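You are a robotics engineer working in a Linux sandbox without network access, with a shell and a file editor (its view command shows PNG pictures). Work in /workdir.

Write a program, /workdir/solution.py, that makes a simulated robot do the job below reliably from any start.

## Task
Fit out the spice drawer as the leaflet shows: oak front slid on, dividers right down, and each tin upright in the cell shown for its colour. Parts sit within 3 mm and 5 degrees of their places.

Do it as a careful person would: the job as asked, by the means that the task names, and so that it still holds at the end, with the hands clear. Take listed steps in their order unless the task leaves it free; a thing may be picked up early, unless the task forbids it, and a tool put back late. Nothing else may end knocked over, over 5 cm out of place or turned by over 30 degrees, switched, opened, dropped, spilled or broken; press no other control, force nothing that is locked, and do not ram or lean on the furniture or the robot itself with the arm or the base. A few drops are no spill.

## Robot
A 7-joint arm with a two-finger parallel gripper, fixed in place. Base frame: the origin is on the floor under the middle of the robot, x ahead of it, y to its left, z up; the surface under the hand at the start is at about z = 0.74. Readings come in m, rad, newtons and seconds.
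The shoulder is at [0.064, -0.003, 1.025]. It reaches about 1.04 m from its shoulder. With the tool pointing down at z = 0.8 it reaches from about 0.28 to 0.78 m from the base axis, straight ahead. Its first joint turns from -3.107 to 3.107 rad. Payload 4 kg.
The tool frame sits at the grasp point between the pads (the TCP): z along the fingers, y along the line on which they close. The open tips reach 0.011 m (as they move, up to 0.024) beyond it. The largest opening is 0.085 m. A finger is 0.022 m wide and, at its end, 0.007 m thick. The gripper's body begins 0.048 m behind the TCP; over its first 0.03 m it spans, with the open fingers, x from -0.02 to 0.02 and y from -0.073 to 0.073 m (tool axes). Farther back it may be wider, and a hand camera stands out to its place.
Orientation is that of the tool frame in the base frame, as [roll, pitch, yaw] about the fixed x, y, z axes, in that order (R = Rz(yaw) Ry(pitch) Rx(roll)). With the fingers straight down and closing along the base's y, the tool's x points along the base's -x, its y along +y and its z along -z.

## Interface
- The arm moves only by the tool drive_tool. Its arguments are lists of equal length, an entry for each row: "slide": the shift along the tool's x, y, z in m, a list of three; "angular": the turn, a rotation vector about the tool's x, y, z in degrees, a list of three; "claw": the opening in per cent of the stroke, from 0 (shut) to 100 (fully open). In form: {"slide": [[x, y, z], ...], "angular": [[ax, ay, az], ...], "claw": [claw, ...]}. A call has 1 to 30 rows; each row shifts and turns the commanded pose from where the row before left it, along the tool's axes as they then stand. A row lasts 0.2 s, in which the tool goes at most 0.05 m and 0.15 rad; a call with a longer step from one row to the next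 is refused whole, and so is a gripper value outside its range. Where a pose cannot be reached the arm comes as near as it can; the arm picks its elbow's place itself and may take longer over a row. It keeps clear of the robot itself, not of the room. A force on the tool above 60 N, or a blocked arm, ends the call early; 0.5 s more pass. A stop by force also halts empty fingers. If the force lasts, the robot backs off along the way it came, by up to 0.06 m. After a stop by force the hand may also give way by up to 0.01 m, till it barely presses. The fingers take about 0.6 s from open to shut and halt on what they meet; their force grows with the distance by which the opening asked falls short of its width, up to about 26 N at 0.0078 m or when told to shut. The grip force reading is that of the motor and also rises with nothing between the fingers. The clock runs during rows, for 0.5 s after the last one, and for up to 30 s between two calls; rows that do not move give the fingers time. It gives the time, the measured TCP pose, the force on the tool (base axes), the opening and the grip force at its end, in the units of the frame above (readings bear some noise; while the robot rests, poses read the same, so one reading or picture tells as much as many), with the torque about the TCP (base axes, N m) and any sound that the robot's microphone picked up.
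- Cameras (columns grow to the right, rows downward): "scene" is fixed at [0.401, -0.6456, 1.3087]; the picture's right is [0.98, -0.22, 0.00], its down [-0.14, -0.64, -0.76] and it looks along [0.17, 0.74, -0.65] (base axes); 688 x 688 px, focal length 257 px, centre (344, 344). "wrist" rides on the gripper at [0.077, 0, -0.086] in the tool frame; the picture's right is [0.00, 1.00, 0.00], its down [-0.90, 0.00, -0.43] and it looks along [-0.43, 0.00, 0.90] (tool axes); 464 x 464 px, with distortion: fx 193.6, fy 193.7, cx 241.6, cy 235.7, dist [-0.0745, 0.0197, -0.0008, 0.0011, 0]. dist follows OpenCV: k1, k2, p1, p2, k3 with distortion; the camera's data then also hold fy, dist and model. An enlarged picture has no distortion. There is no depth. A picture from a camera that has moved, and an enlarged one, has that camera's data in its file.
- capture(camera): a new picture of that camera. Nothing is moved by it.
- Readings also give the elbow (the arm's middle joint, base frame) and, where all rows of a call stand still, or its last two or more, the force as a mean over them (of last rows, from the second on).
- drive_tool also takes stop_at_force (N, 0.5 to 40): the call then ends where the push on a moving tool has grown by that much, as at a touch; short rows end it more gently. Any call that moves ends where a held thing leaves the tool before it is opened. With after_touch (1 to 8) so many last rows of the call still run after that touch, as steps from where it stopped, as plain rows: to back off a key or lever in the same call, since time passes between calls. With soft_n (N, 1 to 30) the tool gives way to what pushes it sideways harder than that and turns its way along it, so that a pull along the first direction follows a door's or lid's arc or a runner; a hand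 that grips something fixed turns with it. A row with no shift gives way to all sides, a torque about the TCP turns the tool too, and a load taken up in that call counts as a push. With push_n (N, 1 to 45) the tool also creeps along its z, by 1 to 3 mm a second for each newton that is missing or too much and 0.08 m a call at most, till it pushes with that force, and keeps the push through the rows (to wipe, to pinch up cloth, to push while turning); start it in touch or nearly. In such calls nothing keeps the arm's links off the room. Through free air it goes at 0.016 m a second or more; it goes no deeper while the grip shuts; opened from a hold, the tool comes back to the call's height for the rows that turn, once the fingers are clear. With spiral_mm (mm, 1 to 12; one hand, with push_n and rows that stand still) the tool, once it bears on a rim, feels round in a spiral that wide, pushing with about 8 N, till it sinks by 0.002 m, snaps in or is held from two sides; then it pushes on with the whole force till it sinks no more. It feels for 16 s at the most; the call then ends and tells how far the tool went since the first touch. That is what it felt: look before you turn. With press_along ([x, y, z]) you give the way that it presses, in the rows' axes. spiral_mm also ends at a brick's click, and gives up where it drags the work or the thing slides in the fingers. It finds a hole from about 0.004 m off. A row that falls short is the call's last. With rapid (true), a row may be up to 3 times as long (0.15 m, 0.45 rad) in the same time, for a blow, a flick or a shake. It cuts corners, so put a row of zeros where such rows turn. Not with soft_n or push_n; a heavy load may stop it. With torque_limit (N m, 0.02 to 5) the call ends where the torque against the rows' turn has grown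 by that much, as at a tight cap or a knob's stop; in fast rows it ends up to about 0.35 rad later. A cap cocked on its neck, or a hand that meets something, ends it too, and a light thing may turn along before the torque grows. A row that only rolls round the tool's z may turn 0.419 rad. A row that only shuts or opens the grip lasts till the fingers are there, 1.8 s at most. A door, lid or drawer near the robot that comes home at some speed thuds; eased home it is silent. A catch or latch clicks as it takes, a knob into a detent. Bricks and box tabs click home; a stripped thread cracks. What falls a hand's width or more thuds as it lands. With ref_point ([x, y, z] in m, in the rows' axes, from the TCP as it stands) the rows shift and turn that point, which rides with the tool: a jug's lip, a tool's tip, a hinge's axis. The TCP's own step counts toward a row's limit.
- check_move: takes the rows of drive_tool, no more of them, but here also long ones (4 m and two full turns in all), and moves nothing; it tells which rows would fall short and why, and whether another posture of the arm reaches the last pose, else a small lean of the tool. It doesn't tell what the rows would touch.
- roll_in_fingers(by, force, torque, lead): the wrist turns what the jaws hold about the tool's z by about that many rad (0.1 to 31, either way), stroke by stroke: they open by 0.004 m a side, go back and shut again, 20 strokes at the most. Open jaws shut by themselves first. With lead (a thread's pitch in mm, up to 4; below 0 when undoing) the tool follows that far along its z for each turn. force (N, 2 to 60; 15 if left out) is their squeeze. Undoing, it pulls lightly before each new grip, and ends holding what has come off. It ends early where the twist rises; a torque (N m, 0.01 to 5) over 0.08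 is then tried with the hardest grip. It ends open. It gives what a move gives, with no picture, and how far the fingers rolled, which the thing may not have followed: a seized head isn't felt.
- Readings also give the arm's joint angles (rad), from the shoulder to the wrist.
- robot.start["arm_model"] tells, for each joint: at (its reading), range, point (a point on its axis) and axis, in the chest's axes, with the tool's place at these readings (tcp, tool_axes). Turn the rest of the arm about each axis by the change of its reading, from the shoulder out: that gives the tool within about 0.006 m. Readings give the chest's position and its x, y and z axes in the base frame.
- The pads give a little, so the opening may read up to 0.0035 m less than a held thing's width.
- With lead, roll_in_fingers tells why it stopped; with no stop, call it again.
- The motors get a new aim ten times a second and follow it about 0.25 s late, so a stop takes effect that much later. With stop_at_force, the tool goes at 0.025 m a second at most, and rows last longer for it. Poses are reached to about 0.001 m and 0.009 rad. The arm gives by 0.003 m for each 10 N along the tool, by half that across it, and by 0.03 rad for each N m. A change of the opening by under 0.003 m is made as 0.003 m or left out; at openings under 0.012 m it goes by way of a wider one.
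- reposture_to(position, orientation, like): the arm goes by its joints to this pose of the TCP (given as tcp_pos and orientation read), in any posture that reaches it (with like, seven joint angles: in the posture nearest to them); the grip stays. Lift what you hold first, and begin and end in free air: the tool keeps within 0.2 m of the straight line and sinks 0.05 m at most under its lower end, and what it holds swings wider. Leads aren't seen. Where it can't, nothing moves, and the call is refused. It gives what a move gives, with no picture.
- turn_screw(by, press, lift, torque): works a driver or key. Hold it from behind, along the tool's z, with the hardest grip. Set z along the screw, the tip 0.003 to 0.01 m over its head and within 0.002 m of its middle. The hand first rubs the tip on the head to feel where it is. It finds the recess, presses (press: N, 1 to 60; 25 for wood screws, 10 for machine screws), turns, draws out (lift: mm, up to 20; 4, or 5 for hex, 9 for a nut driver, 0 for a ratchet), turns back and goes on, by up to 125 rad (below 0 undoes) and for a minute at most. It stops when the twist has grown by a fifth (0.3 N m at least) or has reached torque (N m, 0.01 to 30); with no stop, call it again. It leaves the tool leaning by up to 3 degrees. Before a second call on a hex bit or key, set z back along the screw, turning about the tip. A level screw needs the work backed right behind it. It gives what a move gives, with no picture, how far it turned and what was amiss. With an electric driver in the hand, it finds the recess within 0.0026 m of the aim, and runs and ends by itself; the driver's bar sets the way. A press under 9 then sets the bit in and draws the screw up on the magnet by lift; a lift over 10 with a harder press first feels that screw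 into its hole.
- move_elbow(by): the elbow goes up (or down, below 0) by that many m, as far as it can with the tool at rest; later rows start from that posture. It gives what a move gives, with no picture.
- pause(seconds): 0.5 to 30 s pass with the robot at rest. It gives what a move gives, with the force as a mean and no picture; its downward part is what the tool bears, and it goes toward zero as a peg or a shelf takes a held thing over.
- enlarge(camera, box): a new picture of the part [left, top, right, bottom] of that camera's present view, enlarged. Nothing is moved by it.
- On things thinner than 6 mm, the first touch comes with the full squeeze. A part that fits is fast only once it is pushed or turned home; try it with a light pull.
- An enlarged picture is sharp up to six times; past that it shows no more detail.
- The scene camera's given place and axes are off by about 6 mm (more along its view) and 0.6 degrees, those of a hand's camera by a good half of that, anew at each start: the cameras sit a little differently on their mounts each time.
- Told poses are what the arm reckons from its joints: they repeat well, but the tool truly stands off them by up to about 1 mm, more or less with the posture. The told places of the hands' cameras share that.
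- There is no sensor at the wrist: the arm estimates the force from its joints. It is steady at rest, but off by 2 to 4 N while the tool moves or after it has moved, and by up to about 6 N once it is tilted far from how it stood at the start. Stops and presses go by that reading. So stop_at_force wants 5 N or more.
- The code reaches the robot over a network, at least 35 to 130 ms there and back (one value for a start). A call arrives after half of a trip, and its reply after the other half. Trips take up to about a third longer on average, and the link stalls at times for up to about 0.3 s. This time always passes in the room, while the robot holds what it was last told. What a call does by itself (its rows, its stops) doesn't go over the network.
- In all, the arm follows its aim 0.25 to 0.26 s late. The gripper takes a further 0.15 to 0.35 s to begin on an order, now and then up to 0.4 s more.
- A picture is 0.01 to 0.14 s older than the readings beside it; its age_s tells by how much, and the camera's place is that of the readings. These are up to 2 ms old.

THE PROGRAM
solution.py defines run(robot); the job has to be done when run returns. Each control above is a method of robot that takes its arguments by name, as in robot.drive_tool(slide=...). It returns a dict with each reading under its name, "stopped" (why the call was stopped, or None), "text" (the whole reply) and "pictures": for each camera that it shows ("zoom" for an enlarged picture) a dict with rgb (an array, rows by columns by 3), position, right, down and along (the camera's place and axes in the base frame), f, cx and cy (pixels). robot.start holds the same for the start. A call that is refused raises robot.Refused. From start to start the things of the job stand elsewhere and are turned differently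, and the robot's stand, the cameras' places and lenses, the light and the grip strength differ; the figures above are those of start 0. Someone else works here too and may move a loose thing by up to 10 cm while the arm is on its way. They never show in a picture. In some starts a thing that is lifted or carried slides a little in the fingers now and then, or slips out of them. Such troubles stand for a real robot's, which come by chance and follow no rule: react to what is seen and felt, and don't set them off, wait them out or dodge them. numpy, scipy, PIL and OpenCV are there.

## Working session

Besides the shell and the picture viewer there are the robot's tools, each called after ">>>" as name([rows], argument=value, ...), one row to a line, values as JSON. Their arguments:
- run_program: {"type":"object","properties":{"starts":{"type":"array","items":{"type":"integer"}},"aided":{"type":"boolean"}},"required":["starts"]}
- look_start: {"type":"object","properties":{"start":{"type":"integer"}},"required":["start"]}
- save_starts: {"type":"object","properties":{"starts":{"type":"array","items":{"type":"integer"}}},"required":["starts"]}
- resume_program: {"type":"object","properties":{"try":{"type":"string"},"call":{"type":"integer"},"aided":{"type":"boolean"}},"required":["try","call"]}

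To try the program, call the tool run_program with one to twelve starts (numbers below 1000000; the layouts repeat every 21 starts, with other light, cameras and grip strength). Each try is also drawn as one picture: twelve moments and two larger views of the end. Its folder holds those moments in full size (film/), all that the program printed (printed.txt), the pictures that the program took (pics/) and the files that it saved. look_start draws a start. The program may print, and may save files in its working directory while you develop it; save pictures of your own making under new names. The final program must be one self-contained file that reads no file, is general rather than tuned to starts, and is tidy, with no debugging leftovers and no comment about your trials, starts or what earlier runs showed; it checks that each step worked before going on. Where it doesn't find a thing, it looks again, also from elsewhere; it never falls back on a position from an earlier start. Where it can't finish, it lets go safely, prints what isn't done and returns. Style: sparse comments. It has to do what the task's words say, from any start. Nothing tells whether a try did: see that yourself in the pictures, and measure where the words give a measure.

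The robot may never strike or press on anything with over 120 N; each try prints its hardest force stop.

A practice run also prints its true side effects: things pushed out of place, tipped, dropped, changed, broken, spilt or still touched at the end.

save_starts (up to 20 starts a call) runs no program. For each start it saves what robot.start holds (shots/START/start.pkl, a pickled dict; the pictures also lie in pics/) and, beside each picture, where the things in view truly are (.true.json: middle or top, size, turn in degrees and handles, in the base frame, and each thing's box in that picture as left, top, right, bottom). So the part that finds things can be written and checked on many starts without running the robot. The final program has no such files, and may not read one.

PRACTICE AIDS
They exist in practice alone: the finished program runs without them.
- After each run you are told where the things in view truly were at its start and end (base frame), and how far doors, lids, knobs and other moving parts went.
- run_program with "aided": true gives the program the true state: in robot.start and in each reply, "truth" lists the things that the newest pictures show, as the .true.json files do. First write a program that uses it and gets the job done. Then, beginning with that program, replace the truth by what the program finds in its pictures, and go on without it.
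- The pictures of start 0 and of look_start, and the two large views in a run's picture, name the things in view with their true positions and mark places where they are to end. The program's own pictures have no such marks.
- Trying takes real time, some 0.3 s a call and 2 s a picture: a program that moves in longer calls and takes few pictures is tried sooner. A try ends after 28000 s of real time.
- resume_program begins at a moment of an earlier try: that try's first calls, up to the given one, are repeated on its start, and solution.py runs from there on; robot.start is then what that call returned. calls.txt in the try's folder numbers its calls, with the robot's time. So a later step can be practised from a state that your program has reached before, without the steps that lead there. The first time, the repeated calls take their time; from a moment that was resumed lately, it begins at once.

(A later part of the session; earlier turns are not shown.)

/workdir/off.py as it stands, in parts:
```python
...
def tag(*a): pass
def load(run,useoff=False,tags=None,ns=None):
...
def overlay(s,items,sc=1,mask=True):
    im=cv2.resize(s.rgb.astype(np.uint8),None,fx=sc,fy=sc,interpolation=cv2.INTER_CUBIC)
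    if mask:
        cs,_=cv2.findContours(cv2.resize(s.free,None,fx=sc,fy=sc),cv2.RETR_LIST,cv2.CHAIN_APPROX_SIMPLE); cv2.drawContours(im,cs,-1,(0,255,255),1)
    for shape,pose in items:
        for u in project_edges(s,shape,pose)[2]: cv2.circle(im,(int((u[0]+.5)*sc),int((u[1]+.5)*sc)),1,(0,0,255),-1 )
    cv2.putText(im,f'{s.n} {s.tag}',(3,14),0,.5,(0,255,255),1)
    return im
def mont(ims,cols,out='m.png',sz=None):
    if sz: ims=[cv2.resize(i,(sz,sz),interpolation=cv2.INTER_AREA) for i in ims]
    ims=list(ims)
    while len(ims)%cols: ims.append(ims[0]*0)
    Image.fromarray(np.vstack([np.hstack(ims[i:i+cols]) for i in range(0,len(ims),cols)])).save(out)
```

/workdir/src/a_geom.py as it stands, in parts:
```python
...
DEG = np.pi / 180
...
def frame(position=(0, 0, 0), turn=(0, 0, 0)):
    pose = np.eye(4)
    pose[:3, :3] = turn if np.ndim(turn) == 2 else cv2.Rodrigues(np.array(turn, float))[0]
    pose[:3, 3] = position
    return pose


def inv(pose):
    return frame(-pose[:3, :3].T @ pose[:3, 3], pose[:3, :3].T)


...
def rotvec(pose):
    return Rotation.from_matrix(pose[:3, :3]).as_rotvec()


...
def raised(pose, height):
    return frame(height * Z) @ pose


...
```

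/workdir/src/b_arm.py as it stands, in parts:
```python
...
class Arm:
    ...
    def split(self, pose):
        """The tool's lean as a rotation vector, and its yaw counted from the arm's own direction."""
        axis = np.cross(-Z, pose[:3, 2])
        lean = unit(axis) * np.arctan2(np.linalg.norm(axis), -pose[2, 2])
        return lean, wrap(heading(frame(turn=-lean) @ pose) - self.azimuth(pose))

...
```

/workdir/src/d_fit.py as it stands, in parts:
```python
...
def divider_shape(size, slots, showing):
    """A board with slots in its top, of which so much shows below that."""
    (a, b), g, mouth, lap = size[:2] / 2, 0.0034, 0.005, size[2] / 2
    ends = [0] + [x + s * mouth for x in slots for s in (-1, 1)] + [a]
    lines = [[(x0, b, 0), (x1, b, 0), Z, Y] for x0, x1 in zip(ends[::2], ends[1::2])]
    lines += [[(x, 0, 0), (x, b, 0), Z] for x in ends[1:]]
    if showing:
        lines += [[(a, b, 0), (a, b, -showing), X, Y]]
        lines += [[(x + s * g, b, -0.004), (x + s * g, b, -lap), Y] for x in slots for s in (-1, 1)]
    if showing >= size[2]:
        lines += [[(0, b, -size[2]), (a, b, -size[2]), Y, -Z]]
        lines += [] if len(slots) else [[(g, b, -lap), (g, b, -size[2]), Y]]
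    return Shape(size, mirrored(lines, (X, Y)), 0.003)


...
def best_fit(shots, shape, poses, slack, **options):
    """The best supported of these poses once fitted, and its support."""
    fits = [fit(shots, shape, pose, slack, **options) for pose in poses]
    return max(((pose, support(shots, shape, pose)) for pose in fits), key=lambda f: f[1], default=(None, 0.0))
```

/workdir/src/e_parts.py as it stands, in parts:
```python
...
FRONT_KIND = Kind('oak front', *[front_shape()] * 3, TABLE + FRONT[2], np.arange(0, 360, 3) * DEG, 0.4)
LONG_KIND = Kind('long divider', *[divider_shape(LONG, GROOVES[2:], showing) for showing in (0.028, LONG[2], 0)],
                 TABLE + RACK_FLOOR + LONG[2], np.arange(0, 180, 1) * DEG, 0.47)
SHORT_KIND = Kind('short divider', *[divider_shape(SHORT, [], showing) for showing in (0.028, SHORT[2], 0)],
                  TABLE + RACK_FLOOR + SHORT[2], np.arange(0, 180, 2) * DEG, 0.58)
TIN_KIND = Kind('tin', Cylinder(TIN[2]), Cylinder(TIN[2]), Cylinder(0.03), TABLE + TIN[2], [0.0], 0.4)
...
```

>>> run_program(starts=[1], aided=false)

```text
start 1: the program ran to its end; ended at 713 s after 397 calls; force stops 0; side effects: none; picture: runs/016_start1/film.png
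truly, at the start (base frame, m): oak drawer front middle [0.721, -0.293, 0.786], turned -35.0 degrees; long divider middle [0.786, 0.022, 0.767], turned -95.0 degrees; short divider middle [0.703, -0.046, 0.767], turned -95.0 degrees; short divider middle [0.718, 0.105, 0.767], turned -95.0 degrees; short divider middle [0.741, -0.05, 0.767], turned -95.0 degrees; short divider middle [0.755, 0.102, 0.767], turned -95.0 degrees; cinnamon tin middle [0.639, 0.317, 0.782], turned -157.0 degrees; paprika tin middle [0.412, 0.111, 0.782], turned 94.0 degrees; turmeric tin middle [0.403, -0.364, 0.782], turned -152.0 degrees; thyme tin middle [0.698, 0.233, 0.782], turned -60.0 degrees; cloves tin middle [0.517, 0.221, 0.782], turned -60.0 degrees; ginger tin middle [0.703, -0.161, 0.782], turned -151.0 degrees; poppy seeds tin middle [0.768, 0.318, 0.782], turned -139.0 degrees; mace tin middle [0.613, 0.213, 0.782], turned -81.0 degrees; nutmeg tin middle [0.551, -0.28, 0.782], turned -40.0 degrees; juniper tin middle [0.44, -0.218, 0.782], turned -62.0 degrees
truly, at the end (base frame, m): oak drawer front middle [0.57, -0.175, 0.787], turned -91.0 degrees; long divider middle [0.571, -0.008, 0.769], turned 89.0 degrees; short divider middle [0.571, -0.038, 0.769], turned 180.0 degrees; short divider middle [0.572, 0.082, 0.769], turned 180.0 degrees; short divider middle [0.568, -0.098, 0.796], turned 180.0 degrees; short divider middle [0.572, 0.022, 0.769], turned 179.0 degrees; cinnamon tin middle [0.639, 0.317, 0.782], turned -157.0 degrees; paprika tin middle [0.412, 0.111, 0.782], turned 94.0 degrees; turmeric tin middle [0.403, -0.364, 0.782], turned -152.0 degrees; thyme tin middle [0.698, 0.233, 0.782], turned -60.0 degrees; cloves tin middle [0.517, 0.221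, 0.782], turned -60.0 degrees; ginger tin middle [0.703, -0.161, 0.782], turned -151.0 degrees; poppy seeds tin middle [0.768, 0.318, 0.782], turned -139.0 degrees; mace tin middle [0.613, 0.213, 0.782], turned -81.0 degrees; nutmeg tin middle [0.551, -0.28, 0.782], turned -40.0 degrees; juniper tin middle [0.44, -0.218, 0.782], turned -62.0 degrees
short divider 4: the short divider 4 is not in its place
short divider 4: the short divider 4 is not to be found
short divider 4: the short divider 4 is not to be found
short divider 4: the short divider 4 is not to be found
short divider 4: the short divider 4 is not to be found
short divider 4: the short divider 4 is not to be found
Not done: short divider 4, cinnamon tin, paprika tin, turmeric tin, thyme tin, cloves tin, ginger tin, poppy seed tin, mace tin, nutmeg tin, juniper tin
```

```bash
cd /workdir && grep -v '   go\|   shot\|^==' runs/016_start1/log.txt | cut -c1-170 | head -100; grep -n 'held short' runs/016_start1/log.txt | tail -2
```

```text
drawer far [ 0.5727 -0.005   0.7977] 0.53
drawer [ 0.5684 -0.0096  0.7976] -89.9535471585461 [0.71, 0.78, 0.77, 0.82] cal [2.441 3.132 0.465] [-0.042  0.323 -0.175]
find tin [0.74 0.55 0.66 0.56 0.65 0.61 0.43 0.58 0.51 0.2  0.46 0.16 0.14 0.17 0.08 0.11 0.15 0.21]
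find oak front [0.66 0.21 0.11 0.16 0.09 0.09 0.1  0.21 0.19]
find long divider [0.57 0.34 0.36 0.28 0.23 0.35 0.3  0.13 0.32]
find short divider [0.69 0.72 0.69 0.68 0.51 0.36 0.38 0.46 0.42 0.38 0.33 0.46]
  part tin [ 0.4038 -0.3638  0.825 ] 0.0 turmeric
  part tin [ 0.7036 -0.1608  0.8252] -0.0 ginger
  part tin [0.6129 0.2126 0.8251] 0.0 mace
  part tin [0.7688 0.3185 0.825 ] -0.0 poppy seed
  part tin [0.412  0.111  0.8251] 0.0 paprika
  part tin [0.6987 0.2326 0.8251] -0.0 thyme
  part tin [ 0.5515 -0.2798  0.8251] -0.0 nutmeg
  part tin [ 0.4405 -0.2185  0.825 ] 0.0 juniper
  part tin [0.5163 0.2215 0.825 ] 0.0 cloves
  part tin [0.639  0.3166 0.8251] -0.0 cinnamon
  part oak front [ 0.7215 -0.2931  0.8317] 55.3 
  part long divider [0.7862 0.0228 0.7889] 84.6 
  part short divider [0.7179 0.1055 0.7887] 84.5 
  part short divider [0.7557 0.1018 0.7888] 84.5 
  part short divider [ 0.7034 -0.0457  0.7885] 84.5 
  part short divider [ 0.7413 -0.0492  0.7885] 84.5 
grasp oak front 0.14 [ 0.7204 -0.2947  0.827 ] yaw 55 lean [ 6.579 -4.552  0.   ] 0.046
grasp oak front 0.14 [ 0.7204 -0.2947  0.827 ] yaw 55 lean [ 6.579 -4.552  0.   ] 0.046
pre [ 0.7211 -0.2934  0.8317] moved [-0.445 -0.291  0.001] 0.13 support 0.54
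grasp oak front 0.14 [ 0.72  -0.295  0.827] yaw 55 lean [ 6.589 -4.537  0.   ] 0.046
hold [ 0.144 -0.176 -0.026] [-0.     0.004 -0.028] 0.51 0.46
hold [-0.034  0.016 -0.019] [-0.     0.003  0.011] 0.5 0.48
drawer now [-0.003 -0.072 -0.   ] [-0.    -0.     0.058] 0.79
lower left 53.7
RETRY oak front
lower left 2.2
level -5.8
hold [-1.006  0.072 -0.019] [-0.     0.003  0.029] 0.51 0.44
drawer now [ 0.119  0.213 -0.   ] [ 0.     0.    -0.025] 0.77
lower left 2.1
press left 1.1
drawer now [-0.645  0.357 -0.   ] [-0.     0.     0.216] 0.78
inspect oak front [-0.123  0.206] 0.67
grasp long divider 0.09 [0.786  0.0228 0.7858] yaw 85 lean [-0.095 -0.996  0.   ] 0.022
grasp long divider 0.09 [0.786  0.0228 0.7858] yaw 85 lean [-0.095 -0.996  0.   ] 0.022
pre [0.7864 0.0228 0.7888] moved [ 0.154  0.068 -0.054] 0.04 support 0.63
grasp long divider 0.09 [0.7861 0.0228 0.7857] yaw 85 lean [-0.094 -0.996  0.   ] 0.022
hold [ 0.209 -0.195 -0.007] [-0.     0.002 -0.069] 0.59 0.55
hold [-0.909  0.049 -0.012] [-0.     0.001  0.094] 0.52 0.5
drawer now [-0.074  0.159  0.   ] [-0.    -0.     0.005] 0.82
lower left -0.4
press left -0.8
drawer now [ 0.152  0.826 -0.   ] [-0.     0.    -0.223] 0.77
inspect long divider [ 0.472 -0.134] 0.57
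grasp short divider 0.0 [0.7179 0.1055 0.7926] yaw 84 lean [ 0.  0. -0.] 0.022
grasp short divider 0.0 [0.7179 0.1055 0.7926] yaw 84 lean [ 0.  0. -0.] 0.022
pre [0.7194 0.1051 0.7887] moved [ 1.454 -0.365 -0.047] 0.08 support 0.77
grasp short divider 0.05 [0.7194 0.1051 0.7926] yaw 85 lean [ 0.  0. -0.] 0.022
hold [-0.718 -0.084  0.   ] [-0.    0.   -0.02] 0.71 0.7
hold [-0.663 -0.024  0.001] [ 0.    -0.    -0.003] 0.65 0.65
drawer now [-0.162 -0.108  0.   ] [ 0.    -0.    -0.001] 0.71
lower left -3.2
press left -0.9
drawer now [-0.311  1.226 -0.   ] [-0.    -0.    -0.356] 0.72
inspect short divider 1 [-0.611 -0.112] 0.73
grasp short divider 0.0 [0.7557 0.1018 0.7927] yaw 84 lean [ 0.  0. -0.] 0.022
grasp short divider 0.0 [0.7557 0.1018 0.7927] yaw 84 lean [ 0.  0. -0.] 0.022
pre [0.7573 0.1018 0.7887] moved [ 1.61  -0.    -0.037] 0.09 support 0.8
grasp short divider 0.0 [0.7573 0.1018 0.7927] yaw 85 lean [ 0.  0. -0.] 0.022
hold [-1.09  -0.084 -0.   ] [-0.    -0.    -0.022] 0.64 0.62
hold [-0.136 -0.071 -0.006] [-0.     0.001 -0.016] 0.59 0.66
drawer now [-0.197 -0.356 -0.   ] [-0.    -0.    -0.024] 0.66
lower left -2.5
press left -1.0
drawer now [-0.282  1.059 -0.   ] [-0.    -0.    -0.251] 0.7
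inspect short divider 2 [-2.417 -0.279] 0.72
grasp short divider 0.0 [ 0.7034 -0.0457  0.7924] yaw 85 lean [-0.  0.  0.] 0.022
grasp short divider 0.0 [ 0.7034 -0.0457  0.7924] yaw 85 lean [-0.  0.  0.] 0.022
pre [ 0.705  -0.0457  0.7885] moved [ 1.584  0.005 -0.02 ] 0.1 support 0.79
grasp short divider 0.06 [ 0.705  -0.0457  0.7924] yaw 85 lean [-0.  0.  0.] 0.022
hold [-1.216 -0.13  -0.   ] [-0.     0.    -0.034] 0.58 0.62
hold [-0.566  0.053  0.001] [ 0.    -0.     0.014] 0.61 0.59
drawer now [ 0.024 -0.205  0.   ] [-0.    -0.     0.045] 0.64
lower left -2.6
press left -0.6
drawer now [-0.259  0.772 -0.   ] [-0.    0.    0.04] 0.7
inspect short divider 3 [-0.153 -0.165] 0.65
grasp short divider 0.0 [ 0.7413 -0.0492  0.7924] yaw 85 lean [-0.  0.  0.] 0.022
grasp short divider 0.0 [ 0.7413 -0.0492  0.7924] yaw 85 lean [-0.  0.  0.] 0.022
pre [ 0.7432 -0.0469  0.7885] moved [1.893 2.296 0.005] 0.18 support 0.69
grasp short divider 0.0 [ 0.7432 -0.0469  0.7924] yaw 85 lean [-0.  0.  0.] 0.022
hold [ 1.54  -0.049 -3.996] [ 0.    -0.    -0.008] 0.63 0.63
hold [-0.018 -0.013  0.003] [ 0.    -0.    -0.001] 0.59 0.54
drawer now [ 0.099 -0.119  0.   ] [ 0.    -0.    -0.008] 0.43
lower left 0.3
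RETRY short divider 4
lower left 1.9
level -6.1
hold [ 0.267 -0.013  0.001] [ 0.    -0.    -0.003] 0.54 0.55
drawer now [-0.213  0.044  0.   ] [ 0.    -0.    -0.001] 0.44
lower left 7.5
RETRY short divider 4
lower left 7.3
level -0.7
325:== held short divider
326:   shot 40 held short divider
```

```bash
cd /workdir && grep -v '   shot' runs/016_start1/log.txt > o1.txt; n=$(grep -n '^hold' o1.txt | head -1 | cut -d: -f1); sed -n "$((n-8)),$((n+32))p" o1.txt | cut -c1-190; echo ......; n=$(grep -n 'hold . 1.54' o1.txt | cut -d: -f1); sed -n "$((n-7)),$((n+62))p" o1.txt | cut -c1-190
```

```text
pre [ 0.7211 -0.2934  0.8317] moved [-0.445 -0.291  0.001] 0.13 support 0.54
grasp oak front 0.14 [ 0.72  -0.295  0.827] yaw 55 lean [ 6.589 -4.537  0.   ] 0.046
   go 60.9 [ 0.72   -0.295   0.8754] miss [ 0.241  0.388 -0.537] [ 0.138 -0.024  0.211] F [ 0.5 -0.2 -0.3] w 0.0461  
   go 63.4 [ 0.72  -0.295  0.827] miss [-0.859 -0.712 -1.037] [0.183 0.136 0.16 ] F [ 0.6 -0.6  1.2] w 0.0461  
   go 66.0 [ 0.7199 -0.2951  0.8269] miss [-0.451 -0.523 -0.107] [0.16  0.177 0.14 ] F [ 0.8 -0.4  0.1] w 0.018  
   go 67.3 [ 0.7197 -0.295   0.8469] miss [-0.407 -0.287 -0.207] [0.261 0.157 0.154] F [ 0.4 -0.4 -2.6] w 0.018  
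   go 68.9 [ 0.7152 -0.2931  0.937 ] miss [-0.08  -0.14  -0.336] [ 0.126 -0.231  0.299] F [ 0.6  1.1 -3.1] w 0.018  
== held oak front
hold [ 0.144 -0.176 -0.026] [-0.     0.004 -0.028] 0.51 0.46
   go 72.3 [ 0.5069 -0.1059  0.9372] miss [-0.549 -0.849 -0.125] [-0.102  0.075  0.074] F [ 0.6 -0.3 -1.2] w 0.018  
== place
   go 74.4 [ 0.5664 -0.1758  0.9372] miss [-0.321  0.474  0.175] [-0.102  0.132  0.074] F [1.2 0.6 0. ] w 0.018  
   go 76.6 [ 0.5664 -0.1758  0.8969] miss [-0.121 -0.026 -0.151] [-0.102  0.132  0.074] F [1.  0.8 0. ] w 0.018  
== held oak front
hold [-0.034  0.016 -0.019] [-0.     0.003  0.011] 0.5 0.48
drawer now [-0.003 -0.072 -0.   ] [-0.    -0.     0.058] 0.79
   go 83.7 [ 0.5658 -0.1746  0.8784] miss [ 1.155 -1.31   6.378] [-0.264  0.416  0.008] F [ 0.  -1.   9.3] w 0.018  
   go 86.5 [ 0.5666 -0.1758  0.8769] miss [ 0.348 -0.812  7.83 ] [0.016 0.473 0.12 ] F [-1.5  0.2 10.9] w 0.018  
   go 87.8 [ 0.5666 -0.1758  0.8229] miss [ 0.448 -0.212 57.73 ] [0.205 0.359 0.006] F [-0.2 -0.3 -1.1] w 0.018  stopped in row 4: the force on the tool changed by as much as was asked; the 
lower left 53.7
RETRY oak front
   go 89.6 [ 0.567  -0.176   0.9372] miss [-0.6  -0.    0.37] [-0.305 -0.344  0.057] F [ 0.   0.6 -1.6] w 0.018  
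   go 90.4 [ 0.5666 -0.1958  0.9372] miss [ 0.211  0.188 -0.545] [-0.043  0.015  0.063] F [ 1.   0.7 -1.5] w 0.018  
   go 97.0 [ 0.5666 -0.1958  0.8188] miss [-1.192  0.185  2.291] [-0.092  0.187  0.006] F [-0.9  0.5  7.3] w 0.018  
   go 97.8 [ 0.5666 -0.1958  0.8149] miss [-1.089  0.088  6.23 ] [-0.025  0.187  0.007] F [-3.   1.2 13.7] w 0.018  
lower left 2.2
level -5.8
   go 99.3 [ 0.5665 -0.1758  0.9315] miss [-1.833  0.586  0.119] [-0.092  0.015  0.007] F [ 1.4 -1.  -2.4] w 0.018  
   go 101.5 [ 0.5665 -0.1758  0.8911] miss [-0.833  0.086  0.093] [-0.092  0.015  0.007] F [ 0.7  0.1 -0.4] w 0.018  
== held oak front
hold [-1.006  0.072 -0.019] [-0.     0.003  0.029] 0.51 0.44
drawer now [ 0.119  0.213 -0.   ] [ 0.     0.    -0.025] 0.77
   go 108.7 [ 0.567  -0.1748  0.8727] miss [-1.173 -0.326  0.623] [ 0.048  0.069 -0.104] F [ 0.7 -1.6 -0.3] w 0.018  
   go 111.4 [ 0.5677 -0.176   0.8711] miss [-0.4796  0.0734  1.074 ] [ 0.114  0.069 -0.161] F [ 0.1 -0.2 -1.3] w 0.018  
   go 115.2 [ 0.5677 -0.176   0.8171] miss [-0.68   0.473  6.074] [ 0.212  0.069 -0.047] F [ 0.8 -0.7  1.8] w 0.018  stopped in row 14: the force on the tool changed by as much as was asked;
lower left 2.1
   go 117.4 [ 0.567  -0.1755  0.8232] miss [0. 0. 0.] [0. 0. 0.] F [ 1.  -0.7  1.7] w 0.0324  
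   go 119.4 [ 0.5621 -0.1756  0.8579] miss [-0.382 -0.664 -0.952] [ 0.  0. -0.] F [ 1.4 -0.7 -0.4] w 0.0324  
   go 121.1 [ 0.5687 -0.1761  0.8853] miss [ 0.778 -0.238 -0.309] [-0.091  0.    -0.15 ] F [-0.4  0.  -0.6] w 0.0  
   go 123.4 [ 0.5687 -0.1761  0.8503] miss [0.078 0.462 6.091] [-0.091  0.    -0.15 ] F [ 0.1 -0.1  1.6] w 0.0  stopped in row 7: the force on the tool changed by as much as was asked; the c
press left 1.1
......
grasp short divider 0.0 [ 0.7432 -0.0469  0.7924] yaw 85 lean [-0.  0.  0.] 0.022
   go 303.9 [ 0.7432 -0.0469  0.874 ] miss [ 0.321 -0.867  0.1  ] [ 0.035 -0.229  0.316] F [0.7 0.  0.7] w 0.022  
   go 307.8 [ 0.7432 -0.0469  0.7924] miss [ 0.021 -0.067 -0.786] [ 0.035 -0.229  0.316] F [ 0.6 -0.1  1.6] w 0.022  
   go 310.2 [ 0.7432 -0.0469  0.7922] miss [ 0.117 -0.054 -0.129] [ 0.028 -0.183  0.252] F [0.4 0.6 1.8] w 0.0059  
   go 311.6 [ 0.7432 -0.0469  0.8122] miss [ 0.117 -0.254 -0.029] [ 0.028 -0.183  0.252] F [ 0.   0.8 -1.3] w 0.0059  
   go 313.2 [ 0.7432 -0.047   0.8976] miss [ 0.098 -0.211 -0.135] [ 0.08  -0.153  0.21 ] F [ 0.8  0.  -0.3] w 0.0059  
== held short divider
hold [ 1.54  -0.049 -3.996] [ 0.    -0.    -0.008] 0.63 0.63
   go 316.5 [ 0.5699 -0.0979  0.9016] miss [ 0.0508 -0.4544  0.8685] [-0.091  0.115  0.111] F [1.  1.  0.1] w 0.0059  
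   go 318.6 [ 0.5699 -0.0979  0.8643] miss [-0.649 -0.454  0.043] [-0.091 -0.114  0.054] F [ 0.8 -0.2  0.4] w 0.0059  
== held short divider
hold [-0.018 -0.013  0.003] [ 0.    -0.    -0.001] 0.59 0.54
drawer now [ 0.099 -0.119  0.   ] [ 0.    -0.    -0.008] 0.43
   go 325.7 [ 0.5691 -0.0968  0.8458] miss [ 0.459 -0.475  1.895] [-0.206  0.001 -0.068] F [ 1.4 -1.1  0. ] w 0.0059  
   go 328.5 [ 0.5698 -0.098   0.8443] miss [ 0.564 -0.169  1.746] [-0.206  0.001 -0.068] F [ 0.4 -1.1  0.7] w 0.0059  
   go 330.3 [ 0.5698 -0.098   0.8223] miss [ 2.664 -0.269  4.346] [-0.206  0.001 -0.182] F [ 2.9 -0.6  4.5] w 0.0059  
lower left 0.3
RETRY short divider 4
   go 332.5 [ 0.5698 -0.098   0.9016] miss [ 0.064 -0.469  1.572] [-0.091  0.001 -0.068] F [ 0.9  0.8 -0.3] w 0.0059  
   go 335.7 [ 0.5102 -0.0061  0.9016] miss [ 0.817 -0.629  1.672] [-0.321 -0.113 -0.286] F [ 0.7 -1.   0.2] w 0.0059  
   go 339.6 [ 0.5102 -0.0061  0.8373] miss [1.617 0.471 5.946] [-0.034  0.115  0.116] F [-0.7  2.4 10.9] w 0.0059  
lower left 1.9
level -6.1
   go 343.2 [ 0.5698 -0.098   0.8956] miss [ 0.576 -0.673  1.423] [0.091 0.001 0.219] F [0.  0.6 0.4] w 0.0059  
   go 345.3 [ 0.5698 -0.098   0.8582] miss [ 0.676 -0.473  0.597] [ 0.034 -0.114  0.333] F [-0.1 -0.8  1.3] w 0.0059  
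== held short divider
hold [ 0.267 -0.013  0.001] [ 0.    -0.    -0.003] 0.54 0.55
drawer now [-0.213  0.044  0.   ] [ 0.    -0.    -0.001] 0.44
   go 352.5 [ 0.5689 -0.0966  0.8398] miss [ 0.694 -1.106  2.647] [-0.092 -0.286 -0.295] F [ 0.8 -1.1  2.4] w 0.0059  
   go 355.2 [ 0.5696 -0.0978  0.8382] miss [ 0.098 -0.3    3.798] [ 0.206 -0.4   -0.065] F [1.1 1.2 2.2] w 0.0059  
   go 357.2 [ 0.5696 -0.0978  0.8162] miss [ 0.798 -0.3   11.498] [-0.034 -0.228 -0.18 ] F [1.7 1.  2.5] w 0.0059  stopped in row 6: the force on the tool changed by as much as was asked; th
lower left 7.5
RETRY short divider 4
   go 359.3 [ 0.5704 -0.0981  0.8956] miss [-0.4   -0.1   -0.083] [ 0.068  0.115 -0.057] F [ 0.9 -1.2  0. ] w 0.0059  
   go 362.5 [ 0.5102 -0.0056  0.8956] miss [ 0.353 -0.221 -0.176] [-0.034  0.001  0.233] F [0.2 0.8 0.3] w 0.0059  
   go 366.5 [ 0.5102 -0.0056  0.8312] miss [ 0.553  1.179 11.298] [ 0.034 -0.114  0.061] F [ 0.6 -0.1  2.5] w 0.0059  stopped in row 17: the force on the tool changed by as much as was asked
lower left 7.3
level -0.7
   go 370.1 [ 0.5696 -0.0978  0.8949] miss [ 0.497 -0.7    0.529] [-0.091  0.116 -0.295] F [-0.7  0.5  0.9] w 0.0059  
   go 372.2 [ 0.5696 -0.0978  0.8575] miss [-0.603  0.    -0.396] [-0.092  0.115  0.336] F [0.3 0.1 1.2] w 0.0059  
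== held short divider
hold [-0.017  0.001  0.001] [ 0.    -0.     0.003] 0.53 0.53
drawer now [ 0.178 -0.057 -0.   ] [ 0.    -0.    -0.034] 0.41
   go 379.3 [ 0.5688 -0.0968  0.839 ] miss [-0.313 -1.029  2.853] [-0.205 -0.114  0.297] F [ 1.1 -1.4  3.9] w 0.0059  
   go 382.1 [ 0.5695 -0.098   0.8375] miss [-0.407  0.477  3.104] [-0.091 -0.229  0.298] F [ 0.  -0.9  3.5] w 0.0059  
   go 383.9 [ 0.5695 -0.098   0.8155] miss [0.193 0.177 4.504] [-0.206  0.172  0.298] F [1.6 0.1 6.1] w 0.0059  
lower left 0.5
RETRY short divider 4
   go 386.1 [ 0.5695 -0.098   0.8949] miss [-0.307  0.977  1.63 ] [-0.091  0.115  0.298] F [ 0.5  0.2 -1.3] w 0.0059  
   go 389.3 [ 0.5102 -0.0057  0.8949] miss [-0.788 -0.462  1.43 ] [ 0.091  0.001 -0.206] F [ 1.1 -1.   0.4] w 0.0059  
   go 393.4 [ 0.5102 -0.0057  0.8305] miss [-0.688  0.638 11.704] [-0.091  0.001  0.195] F [ 0.9 -0.9  1.9] w 0.0059  stopped in row 17: the force on the tool changed by as much as was asked
lower left 7.7
level -0.3
   go 396.9 [ 0.5695 -0.098   0.8946] miss [ 0.493 -0.423 -0.174] [ 0.378  0.229 -0.219] F [ 0.   0.3 -0.1] w 0.0059  
   go 399.0 [ 0.5695 -0.098   0.8572] miss [-0.407  0.277 -0.4  ] [-0.378  0.001 -0.103] F [ 0.8 -0.6  1.4] w 0.0059  
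== held short divider
hold [-0.079 -0.018  0.   ] [ 0.    -0.    -0.003] 0.58 0.59
drawer now [-0.112 -0.041  0.   ] [ 0.    -0.     0.025] 0.44
   go 406.1 [ 0.5689 -0.0966  0.8388] miss [ 0.708 -1.358  2.549] [-0.092 -0.4   -0.19 ] F [ 0.5 -1.2  1.9] w 0.0059  
   go 408.9 [ 0.5696 -0.0978  0.8372] miss [-0.487 -0.352  2.9  ] [ 0.091 -0.572 -0.075] F [0.  0.3 2.7] w 0.0059  
   go 410.7 [ 0.5696 -0.0978  0.8152] miss [ 0.313 -0.352  2.5  ] [-0.034 -0.4   -0.075] F [1.9 0.2 5.2] w 0.0059  
lower left -1.5
   go 413.8 [ 0.5696 -0.0978  0.8152] miss [ 0.313 -0.352  2.6  ] [-0.034 -0.4   -0.075] F [0.9 0.  1.2] w 0.02  
   go 414.9 [ 0.5696 -0.0978  0.8502] miss [-0.487 -0.752  1.8  ] [-0.034 -0.4   -0.075] F [ 0.5  0.1 -1.1] w 0.02  
   go 416.5 [ 0.5713 -0.098   0.8508] miss [-0.2875  0.0578  1.2002] [-0.034 -0.401 -0.086] F [ 0.2 -0.5  0.2] w 0.0  
   go 418.0 [ 0.5713 -0.098   0.8103] miss [ 1.913 -0.642 35.791] [ 0.023 -0.115 -0.086] F [1.4 1.2 2.2] w 0.0  stopped in row 5: the force on the tool changed by as much as was asked; the c
press left 30.8
   go 418.8 [ 0.5732 -0.0986  0.8661] miss [-2.1  0.4 -1.3] [ 0. -0.  0.] F [1.2 0.4 0.1] w 0.0  
   go 420.1 [ 0.495  -0.0973  0.8755] miss [-0.004  0.854  0.598] [-0.206  0.229  0.03 ] F [ 0.8 -0.1 -0.1] w 0.0704  
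== after short divider 4
```

```bash
cd /workdir && cat > v.py <<'E'
from off import *
run=sys.argv[1]; ns=[int(a) for a in sys.argv[2].split(',')]
S,eye=load(run,True,ns=ns); ims=[]
for s in S:
    items=[]
    if s.tag.startswith('held'):
        k=[k for k in (FRONT_KIND,LONG_KIND,SHORT_KIND,TIN_KIND) if k.name in s.tag][0]
        items=[(k.whole,s.tool@s.rec['held'])]
    ims.append(overlay(s,items,1,mask=False))
mont(ims,int(sys.argv[3]) if len(sys.argv)>3 else 3)
E
grep '   shot' runs/016_start1/log.txt | sed -n '30,44p' | tr '\n' ';'; python3 v.py runs/016_start1 33,35,36,37,40,41
```

```text
   shot 30 after short divider 2;   shot 31 pre short divider;   shot 32 held short divider;   shot 33 held short divider;   shot 34 after short divider 3;   shot 35 pre short divider;   shot 36 held short divider;   shot 37 held short divider;   shot 38 held short divider;   shot 39 held short divider;   shot 40 held short divider;   shot 41 after short divider 4;   shot 42 after short divider 4;   shot 43 after short divider 4;   shot 44 survey;
```

View /workdir/m.png

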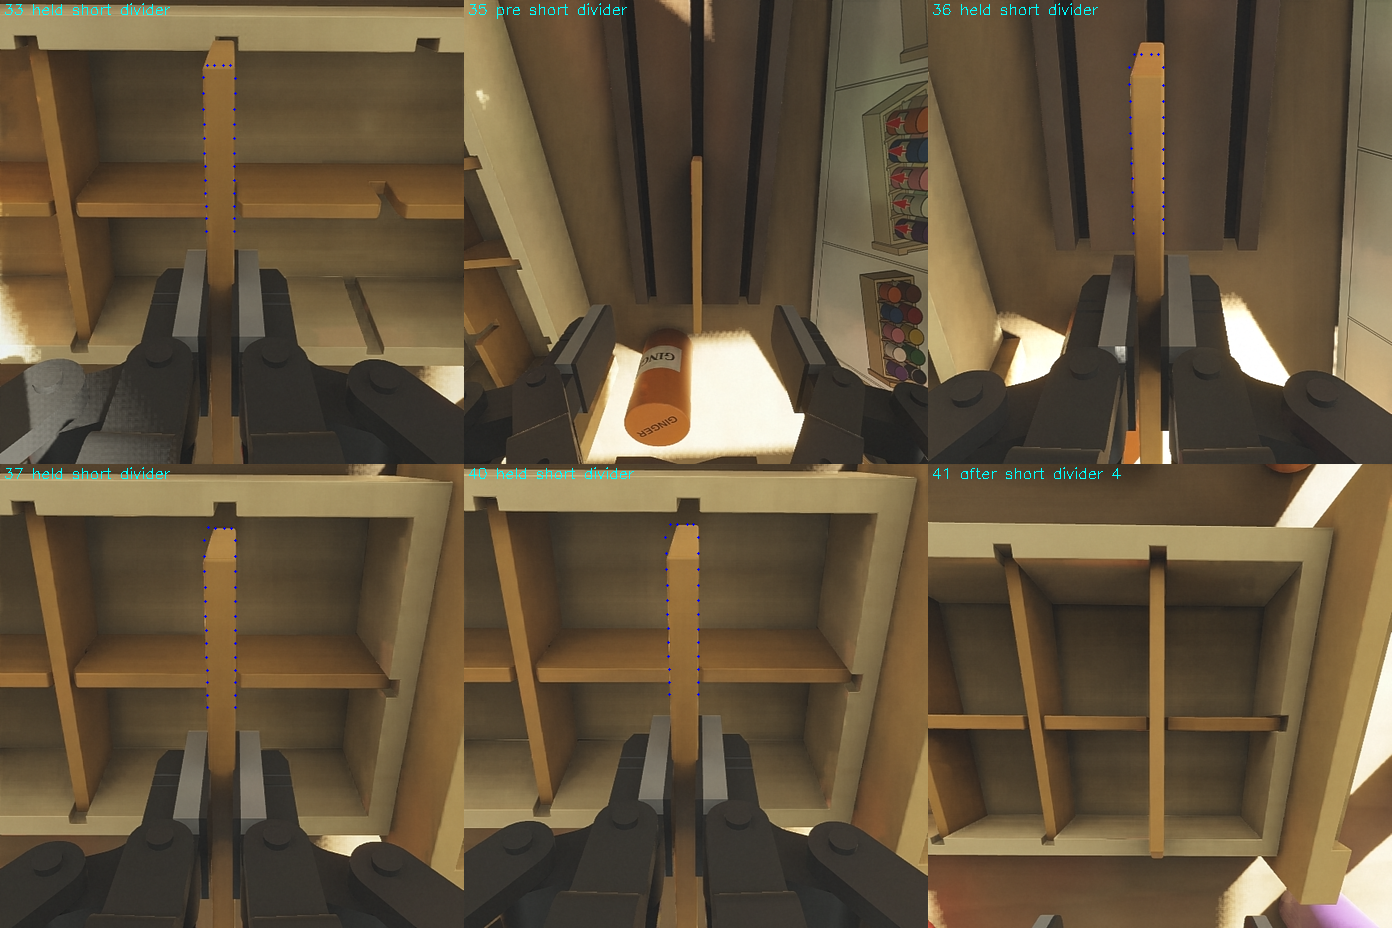

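```bash
cd /workdir && python3 - <<'E'
s=open('src/d_fit.py').read()
s=s.replace("lines += [[(0, b, -size[2]), (a, b, -size[2]), Y, -Z]]","lines += [[(0, b, -size[2]), (a, b, -size[2]), Y, -Z], [(a, 0, -size[2]), (a, b, -size[2]), X]]")
open('src/d_fit.py','w').write(s)
E
cat > t9.py <<'E'
from off import *
def tp(s,kind,near):
    key=kind.name.split()[-1] if kind is FRONT_KIND else kind.name
    T=[t for t in s.rec['truth'] if key in t['name']]
    if not T: return None
    t=min(T,key=lambda t:np.linalg.norm(np.array(t['centre'])-near[:3,3]))
    if t['tilt']>1: return None
    return np.array(t['centre'])+kind.whole.size[2]/2*Z
R=[load(run,True,tags=['held '])[0] for run in sorted(glob.glob('runs/013*'))]
for kind in (SHORT_KIND,LONG_KIND,FRONT_KIND):
  for slack in ((0.005,0.0005,0.0003,0.002,0.002,0.005),(0.005,0.0005,0.005,0.002,0.002,0.005),(0.005,0.0005,0.0003,0.002,0.03,0.005)):
    A=[]
    for S in R:
        for s in S:
            if s.tag.split()[1] not in kind.name: continue
            e=s.tool@s.rec['held']; p=tp(s,kind,e)
            if p is None: continue
            q,sc=best_fit([s],kind.whole,[e@frame(x*X) for x in (0,-.003,.003,-.006,.006)],slack)
            ax=s.tool[:3,:3]
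            A.append([*(ax.T@(q[:3,3]-p)*1e3),rotvec(inv(e)@q)[1]/DEG,sc,(ax.T@(e[:3,3]-p)*1e3)[2]])
    A=np.array(A); print(kind.name,slack[2],slack[4],len(A),A.mean(0).round(2),A.std(0).round(2),np.abs(A).max(0).round(1))
S,_=load('runs/016_start1',True,ns=[32,33,36,37,38,39,40])
for s in S:
    e=s.tool@s.rec['held']
    for slack in ((0.005,0.0005,0.0003,0.002,0.002,0.005),(0.005,0.0005,0.005,0.002,0.002,0.005)):
        r=[]
        for x in (0,-.003,.003,-.006,.006):
            q,sc=best_fit([s],SHORT_KIND.whole,[e@frame(x*X)],slack); r.append('%5.1f %5.1f %.2f'%(*((inv(e)@q)[[0,2],3]*1e3),sc))
        print(s.n,' | '.join(r))
E
python3 t9.py
```

```text
short divider 0.0003 0.002 24 [ 0.97  0.04 -0.12 -0.    0.61 -0.13] [2.37 0.7  0.52 0.   0.1  0.52] [7.4 1.6 1.2 0.  0.7 1.2]
short divider 0.005 0.002 24 [ 0.58  0.02  0.6  -0.    0.63 -0.13] [2.06 0.69 0.96 0.   0.07 0.52] [7.2 1.5 2.5 0.  0.7 1.2]
short divider 0.0003 0.03 24 [ 0.53  0.04 -0.12 -0.22  0.62 -0.13] [1.79 0.69 0.52 0.2  0.1  0.52] [6.6 1.6 1.2 0.6 0.7 1.2]
long divider 0.0003 0.002 6 [ 0.41 -0.18  0.04  0.    0.52  0.04] [0.86 0.66 0.47 0.   0.08 0.47] [1.3 1.3 0.8 0.  0.6 0.8]
long divider 0.005 0.002 6 [-0.19 -0.19  0.99  0.    0.53  0.04] [0.95 0.67 0.97 0.   0.06 0.47] [1.6 1.4 2.4 0.  0.6 0.8]
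long divider 0.0003 0.03 6 [ 0.44 -0.18  0.04  0.1   0.52  0.04] [0.81 0.66 0.47 0.18 0.08 0.47] [1.3 1.3 0.8 0.3 0.6 0.8]
oak front 0.0003 0.002 7 [-0.41 -0.03  0.59  0.    0.5   0.34] [0.36 0.65 0.56 0.   0.06 0.4 ] [0.9 1.  1.3 0.  0.6 0.6]
oak front 0.005 0.002 7 [-0.38 -0.04  1.18  0.    0.52  0.34] [0.35 0.66 0.5  0.   0.05 0.4 ] [0.8 1.  2.  0.  0.6 0.6]
oak front 0.0003 0.03 7 [-0.41 -0.02  0.59  0.17  0.51  0.34] [0.36 0.65 0.55 0.33 0.06 0.4 ] [0.9 1.  1.2 0.6 0.6 0.6]
32  -1.2  -0.0 0.68 |  -1.4  -0.0 0.66 |   3.3  -0.0 0.63 |  -5.5  -0.0 0.34 |   6.0  -0.0 0.31
32  -1.3  -0.1 0.68 |  -1.4  -0.3 0.66 |   3.2  -0.2 0.63 |  -5.5  -0.1 0.34 |   6.0  -0.3 0.31
33  -0.5   0.0 0.61 |  -0.6   0.0 0.61 |   2.7   0.0 0.37 |  -7.5   0.0 0.46 |   5.1   0.0 0.54
33  -0.5   0.4 0.61 |  -0.5   0.1 0.61 |   2.7   0.3 0.37 |  -7.4   0.5 0.46 |   5.1   0.1 0.54
36  -0.3   0.0 0.27 |  -3.2   0.0 0.62 |   2.0   0.0 0.60 |  -3.9  -0.0 0.56 |   6.0  -0.0 0.31
36  -0.3   0.0 0.27 |  -3.2   0.1 0.62 |   2.1   0.1 0.62 |  -3.9  -0.0 0.56 |   6.0  -0.0 0.31
37  -0.0   0.0 0.49 |  -5.2   0.0 0.58 |   4.5   0.0 0.53 |  -6.2   0.0 0.54 |   4.6   0.0 0.54
37   0.1   0.9 0.50 |  -5.1   1.5 0.60 |   4.6   1.1 0.52 |  -6.0   1.1 0.54 |   4.7   1.2 0.56
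38   0.5   0.0 0.61 |  -5.2   0.0 0.62 |   4.1   0.0 0.56 |  -5.5   0.0 0.64 |   4.2   0.0 0.57
38   0.5   0.4 0.62 |  -5.2   0.8 0.64 |   4.1   0.2 0.56 |  -5.4   0.6 0.64 |   4.2   0.4 0.56
39  -0.0   0.0 0.45 |  -5.5   0.0 0.60 |   4.6   0.0 0.53 |  -6.1   0.0 0.54 |   4.6   0.0 0.55
39   0.0   0.2 0.45 |  -5.5   0.6 0.59 |   2.6   0.2 0.39 |  -6.0   0.5 0.62 |   4.6   0.2 0.55
40  -0.1   0.0 0.50 |  -5.6   0.0 0.60 |   2.2   0.0 0.45 |  -6.1   0.0 0.56 |   4.5   0.0 0.53
40  -0.1   0.1 0.50 |  -5.6   0.6 0.61 |   2.2   0.2 0.45 |  -6.0   0.4 0.57 |   4.5   0.4 0.53
```

```bash
cd /workdir && cat >> t9.py <<'E'
E
python3 - <<'E'
src=open('/workdir/t9.py').read().split('for kind in')[0]
exec(src)
for kind in (SHORT_KIND,LONG_KIND,FRONT_KIND):
  for dz,sz in ((0,0.01),(0.004,0.01),(0.008,0.01),(-0.004,0.01),(0.008,0.03)):
    A=[]
    for S in R:
        for s in S:
            if s.tag.split()[1] not in kind.name: continue
            e=s.tool@s.rec['held']; p=tp(s,kind,e)
            if p is None: continue
            q,sc=best_fit([s],kind.whole,[raised(e,dz)],(0.003,0.0005,sz,0.002,0.002,0.005),reaches=(0.002,0.002,0.001,0.001,0.001))
            ax=s.tool[:3,:3]
            A.append([*(ax.T@(q[:3,3]-p)*1e3),sc])
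    A=np.array(A); print(kind.name,dz,sz,len(A),A.mean(0).round(2),A.std(0).round(2),np.abs(A).max(0).round(1))
E
```

```text
short divider 0 0.01 24 [0.26 0.01 1.66 0.61] [1.02 0.68 2.27 0.09] [2.9 1.5 5.6 0.7]
short divider 0.004 0.01 24 [ 0.39  0.08 -2.15  0.57] [0.67 0.73 2.02 0.14] [2.7 1.7 5.8 0.7]
short divider 0.008 0.01 24 [ 0.7   0.08 -5.85  0.51] [0.38 0.77 2.24 0.16] [1.4 1.7 8.8 0.7]
short divider -0.004 0.01 24 [0.35 0.03 4.15 0.57] [1.06 0.73 2.43 0.13] [2.8 1.5 8.2 0.7]
short divider 0.008 0.03 24 [ 0.11  0.06 -1.22  0.58] [0.53 0.75 4.38 0.14] [ 1.4  1.7 10.1  0.7]
long divider 0 0.01 6 [ 0.49 -0.19  1.11  0.49] [0.75 0.69 1.55 0.06] [1.2 1.4 3.7 0.6]
long divider 0.004 0.01 6 [ 0.83 -0.2  -0.49  0.5 ] [0.95 0.65 1.26 0.08] [1.6 1.4 2.  0.6]
long divider 0.008 0.01 6 [ 0.82 -0.21 -1.52  0.48] [0.82 0.65 2.1  0.12] [1.6 1.4 5.6 0.6]
long divider -0.004 0.01 6 [ 1.   -0.18  5.73  0.47] [0.95 0.74 1.97 0.05] [1.9 1.4 8.2 0.5]
long divider 0.008 0.03 6 [ 1.24 -0.18  3.94  0.49] [0.66 0.73 4.1  0.06] [ 2.   1.4 10.6  0.6]
oak front 0 0.01 7 [ 0.05 -0.05  1.14  0.46] [1.37 0.67 0.57 0.13] [3.3 1.  1.8 0.6]
oak front 0.004 0.01 7 [-0.7  -0.03  0.35  0.46] [0.78 0.67 1.61 0.11] [2.3 1.  3.3 0.6]
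oak front 0.008 0.01 7 [-1.23 -0.11 -3.71  0.36] [1.6  0.79 2.85 0.12] [4.  1.2 7.  0.6]
oak front -0.004 0.01 7 [ 0.19 -0.04  1.49  0.45] [1.31 0.67 0.55 0.13] [3.3 1.  2.5 0.6]
oak front 0.008 0.03 7 [-1.26 -0.05 -0.83  0.44] [1.54 0.69 3.38 0.12] [4.  1.  7.  0.6]
```

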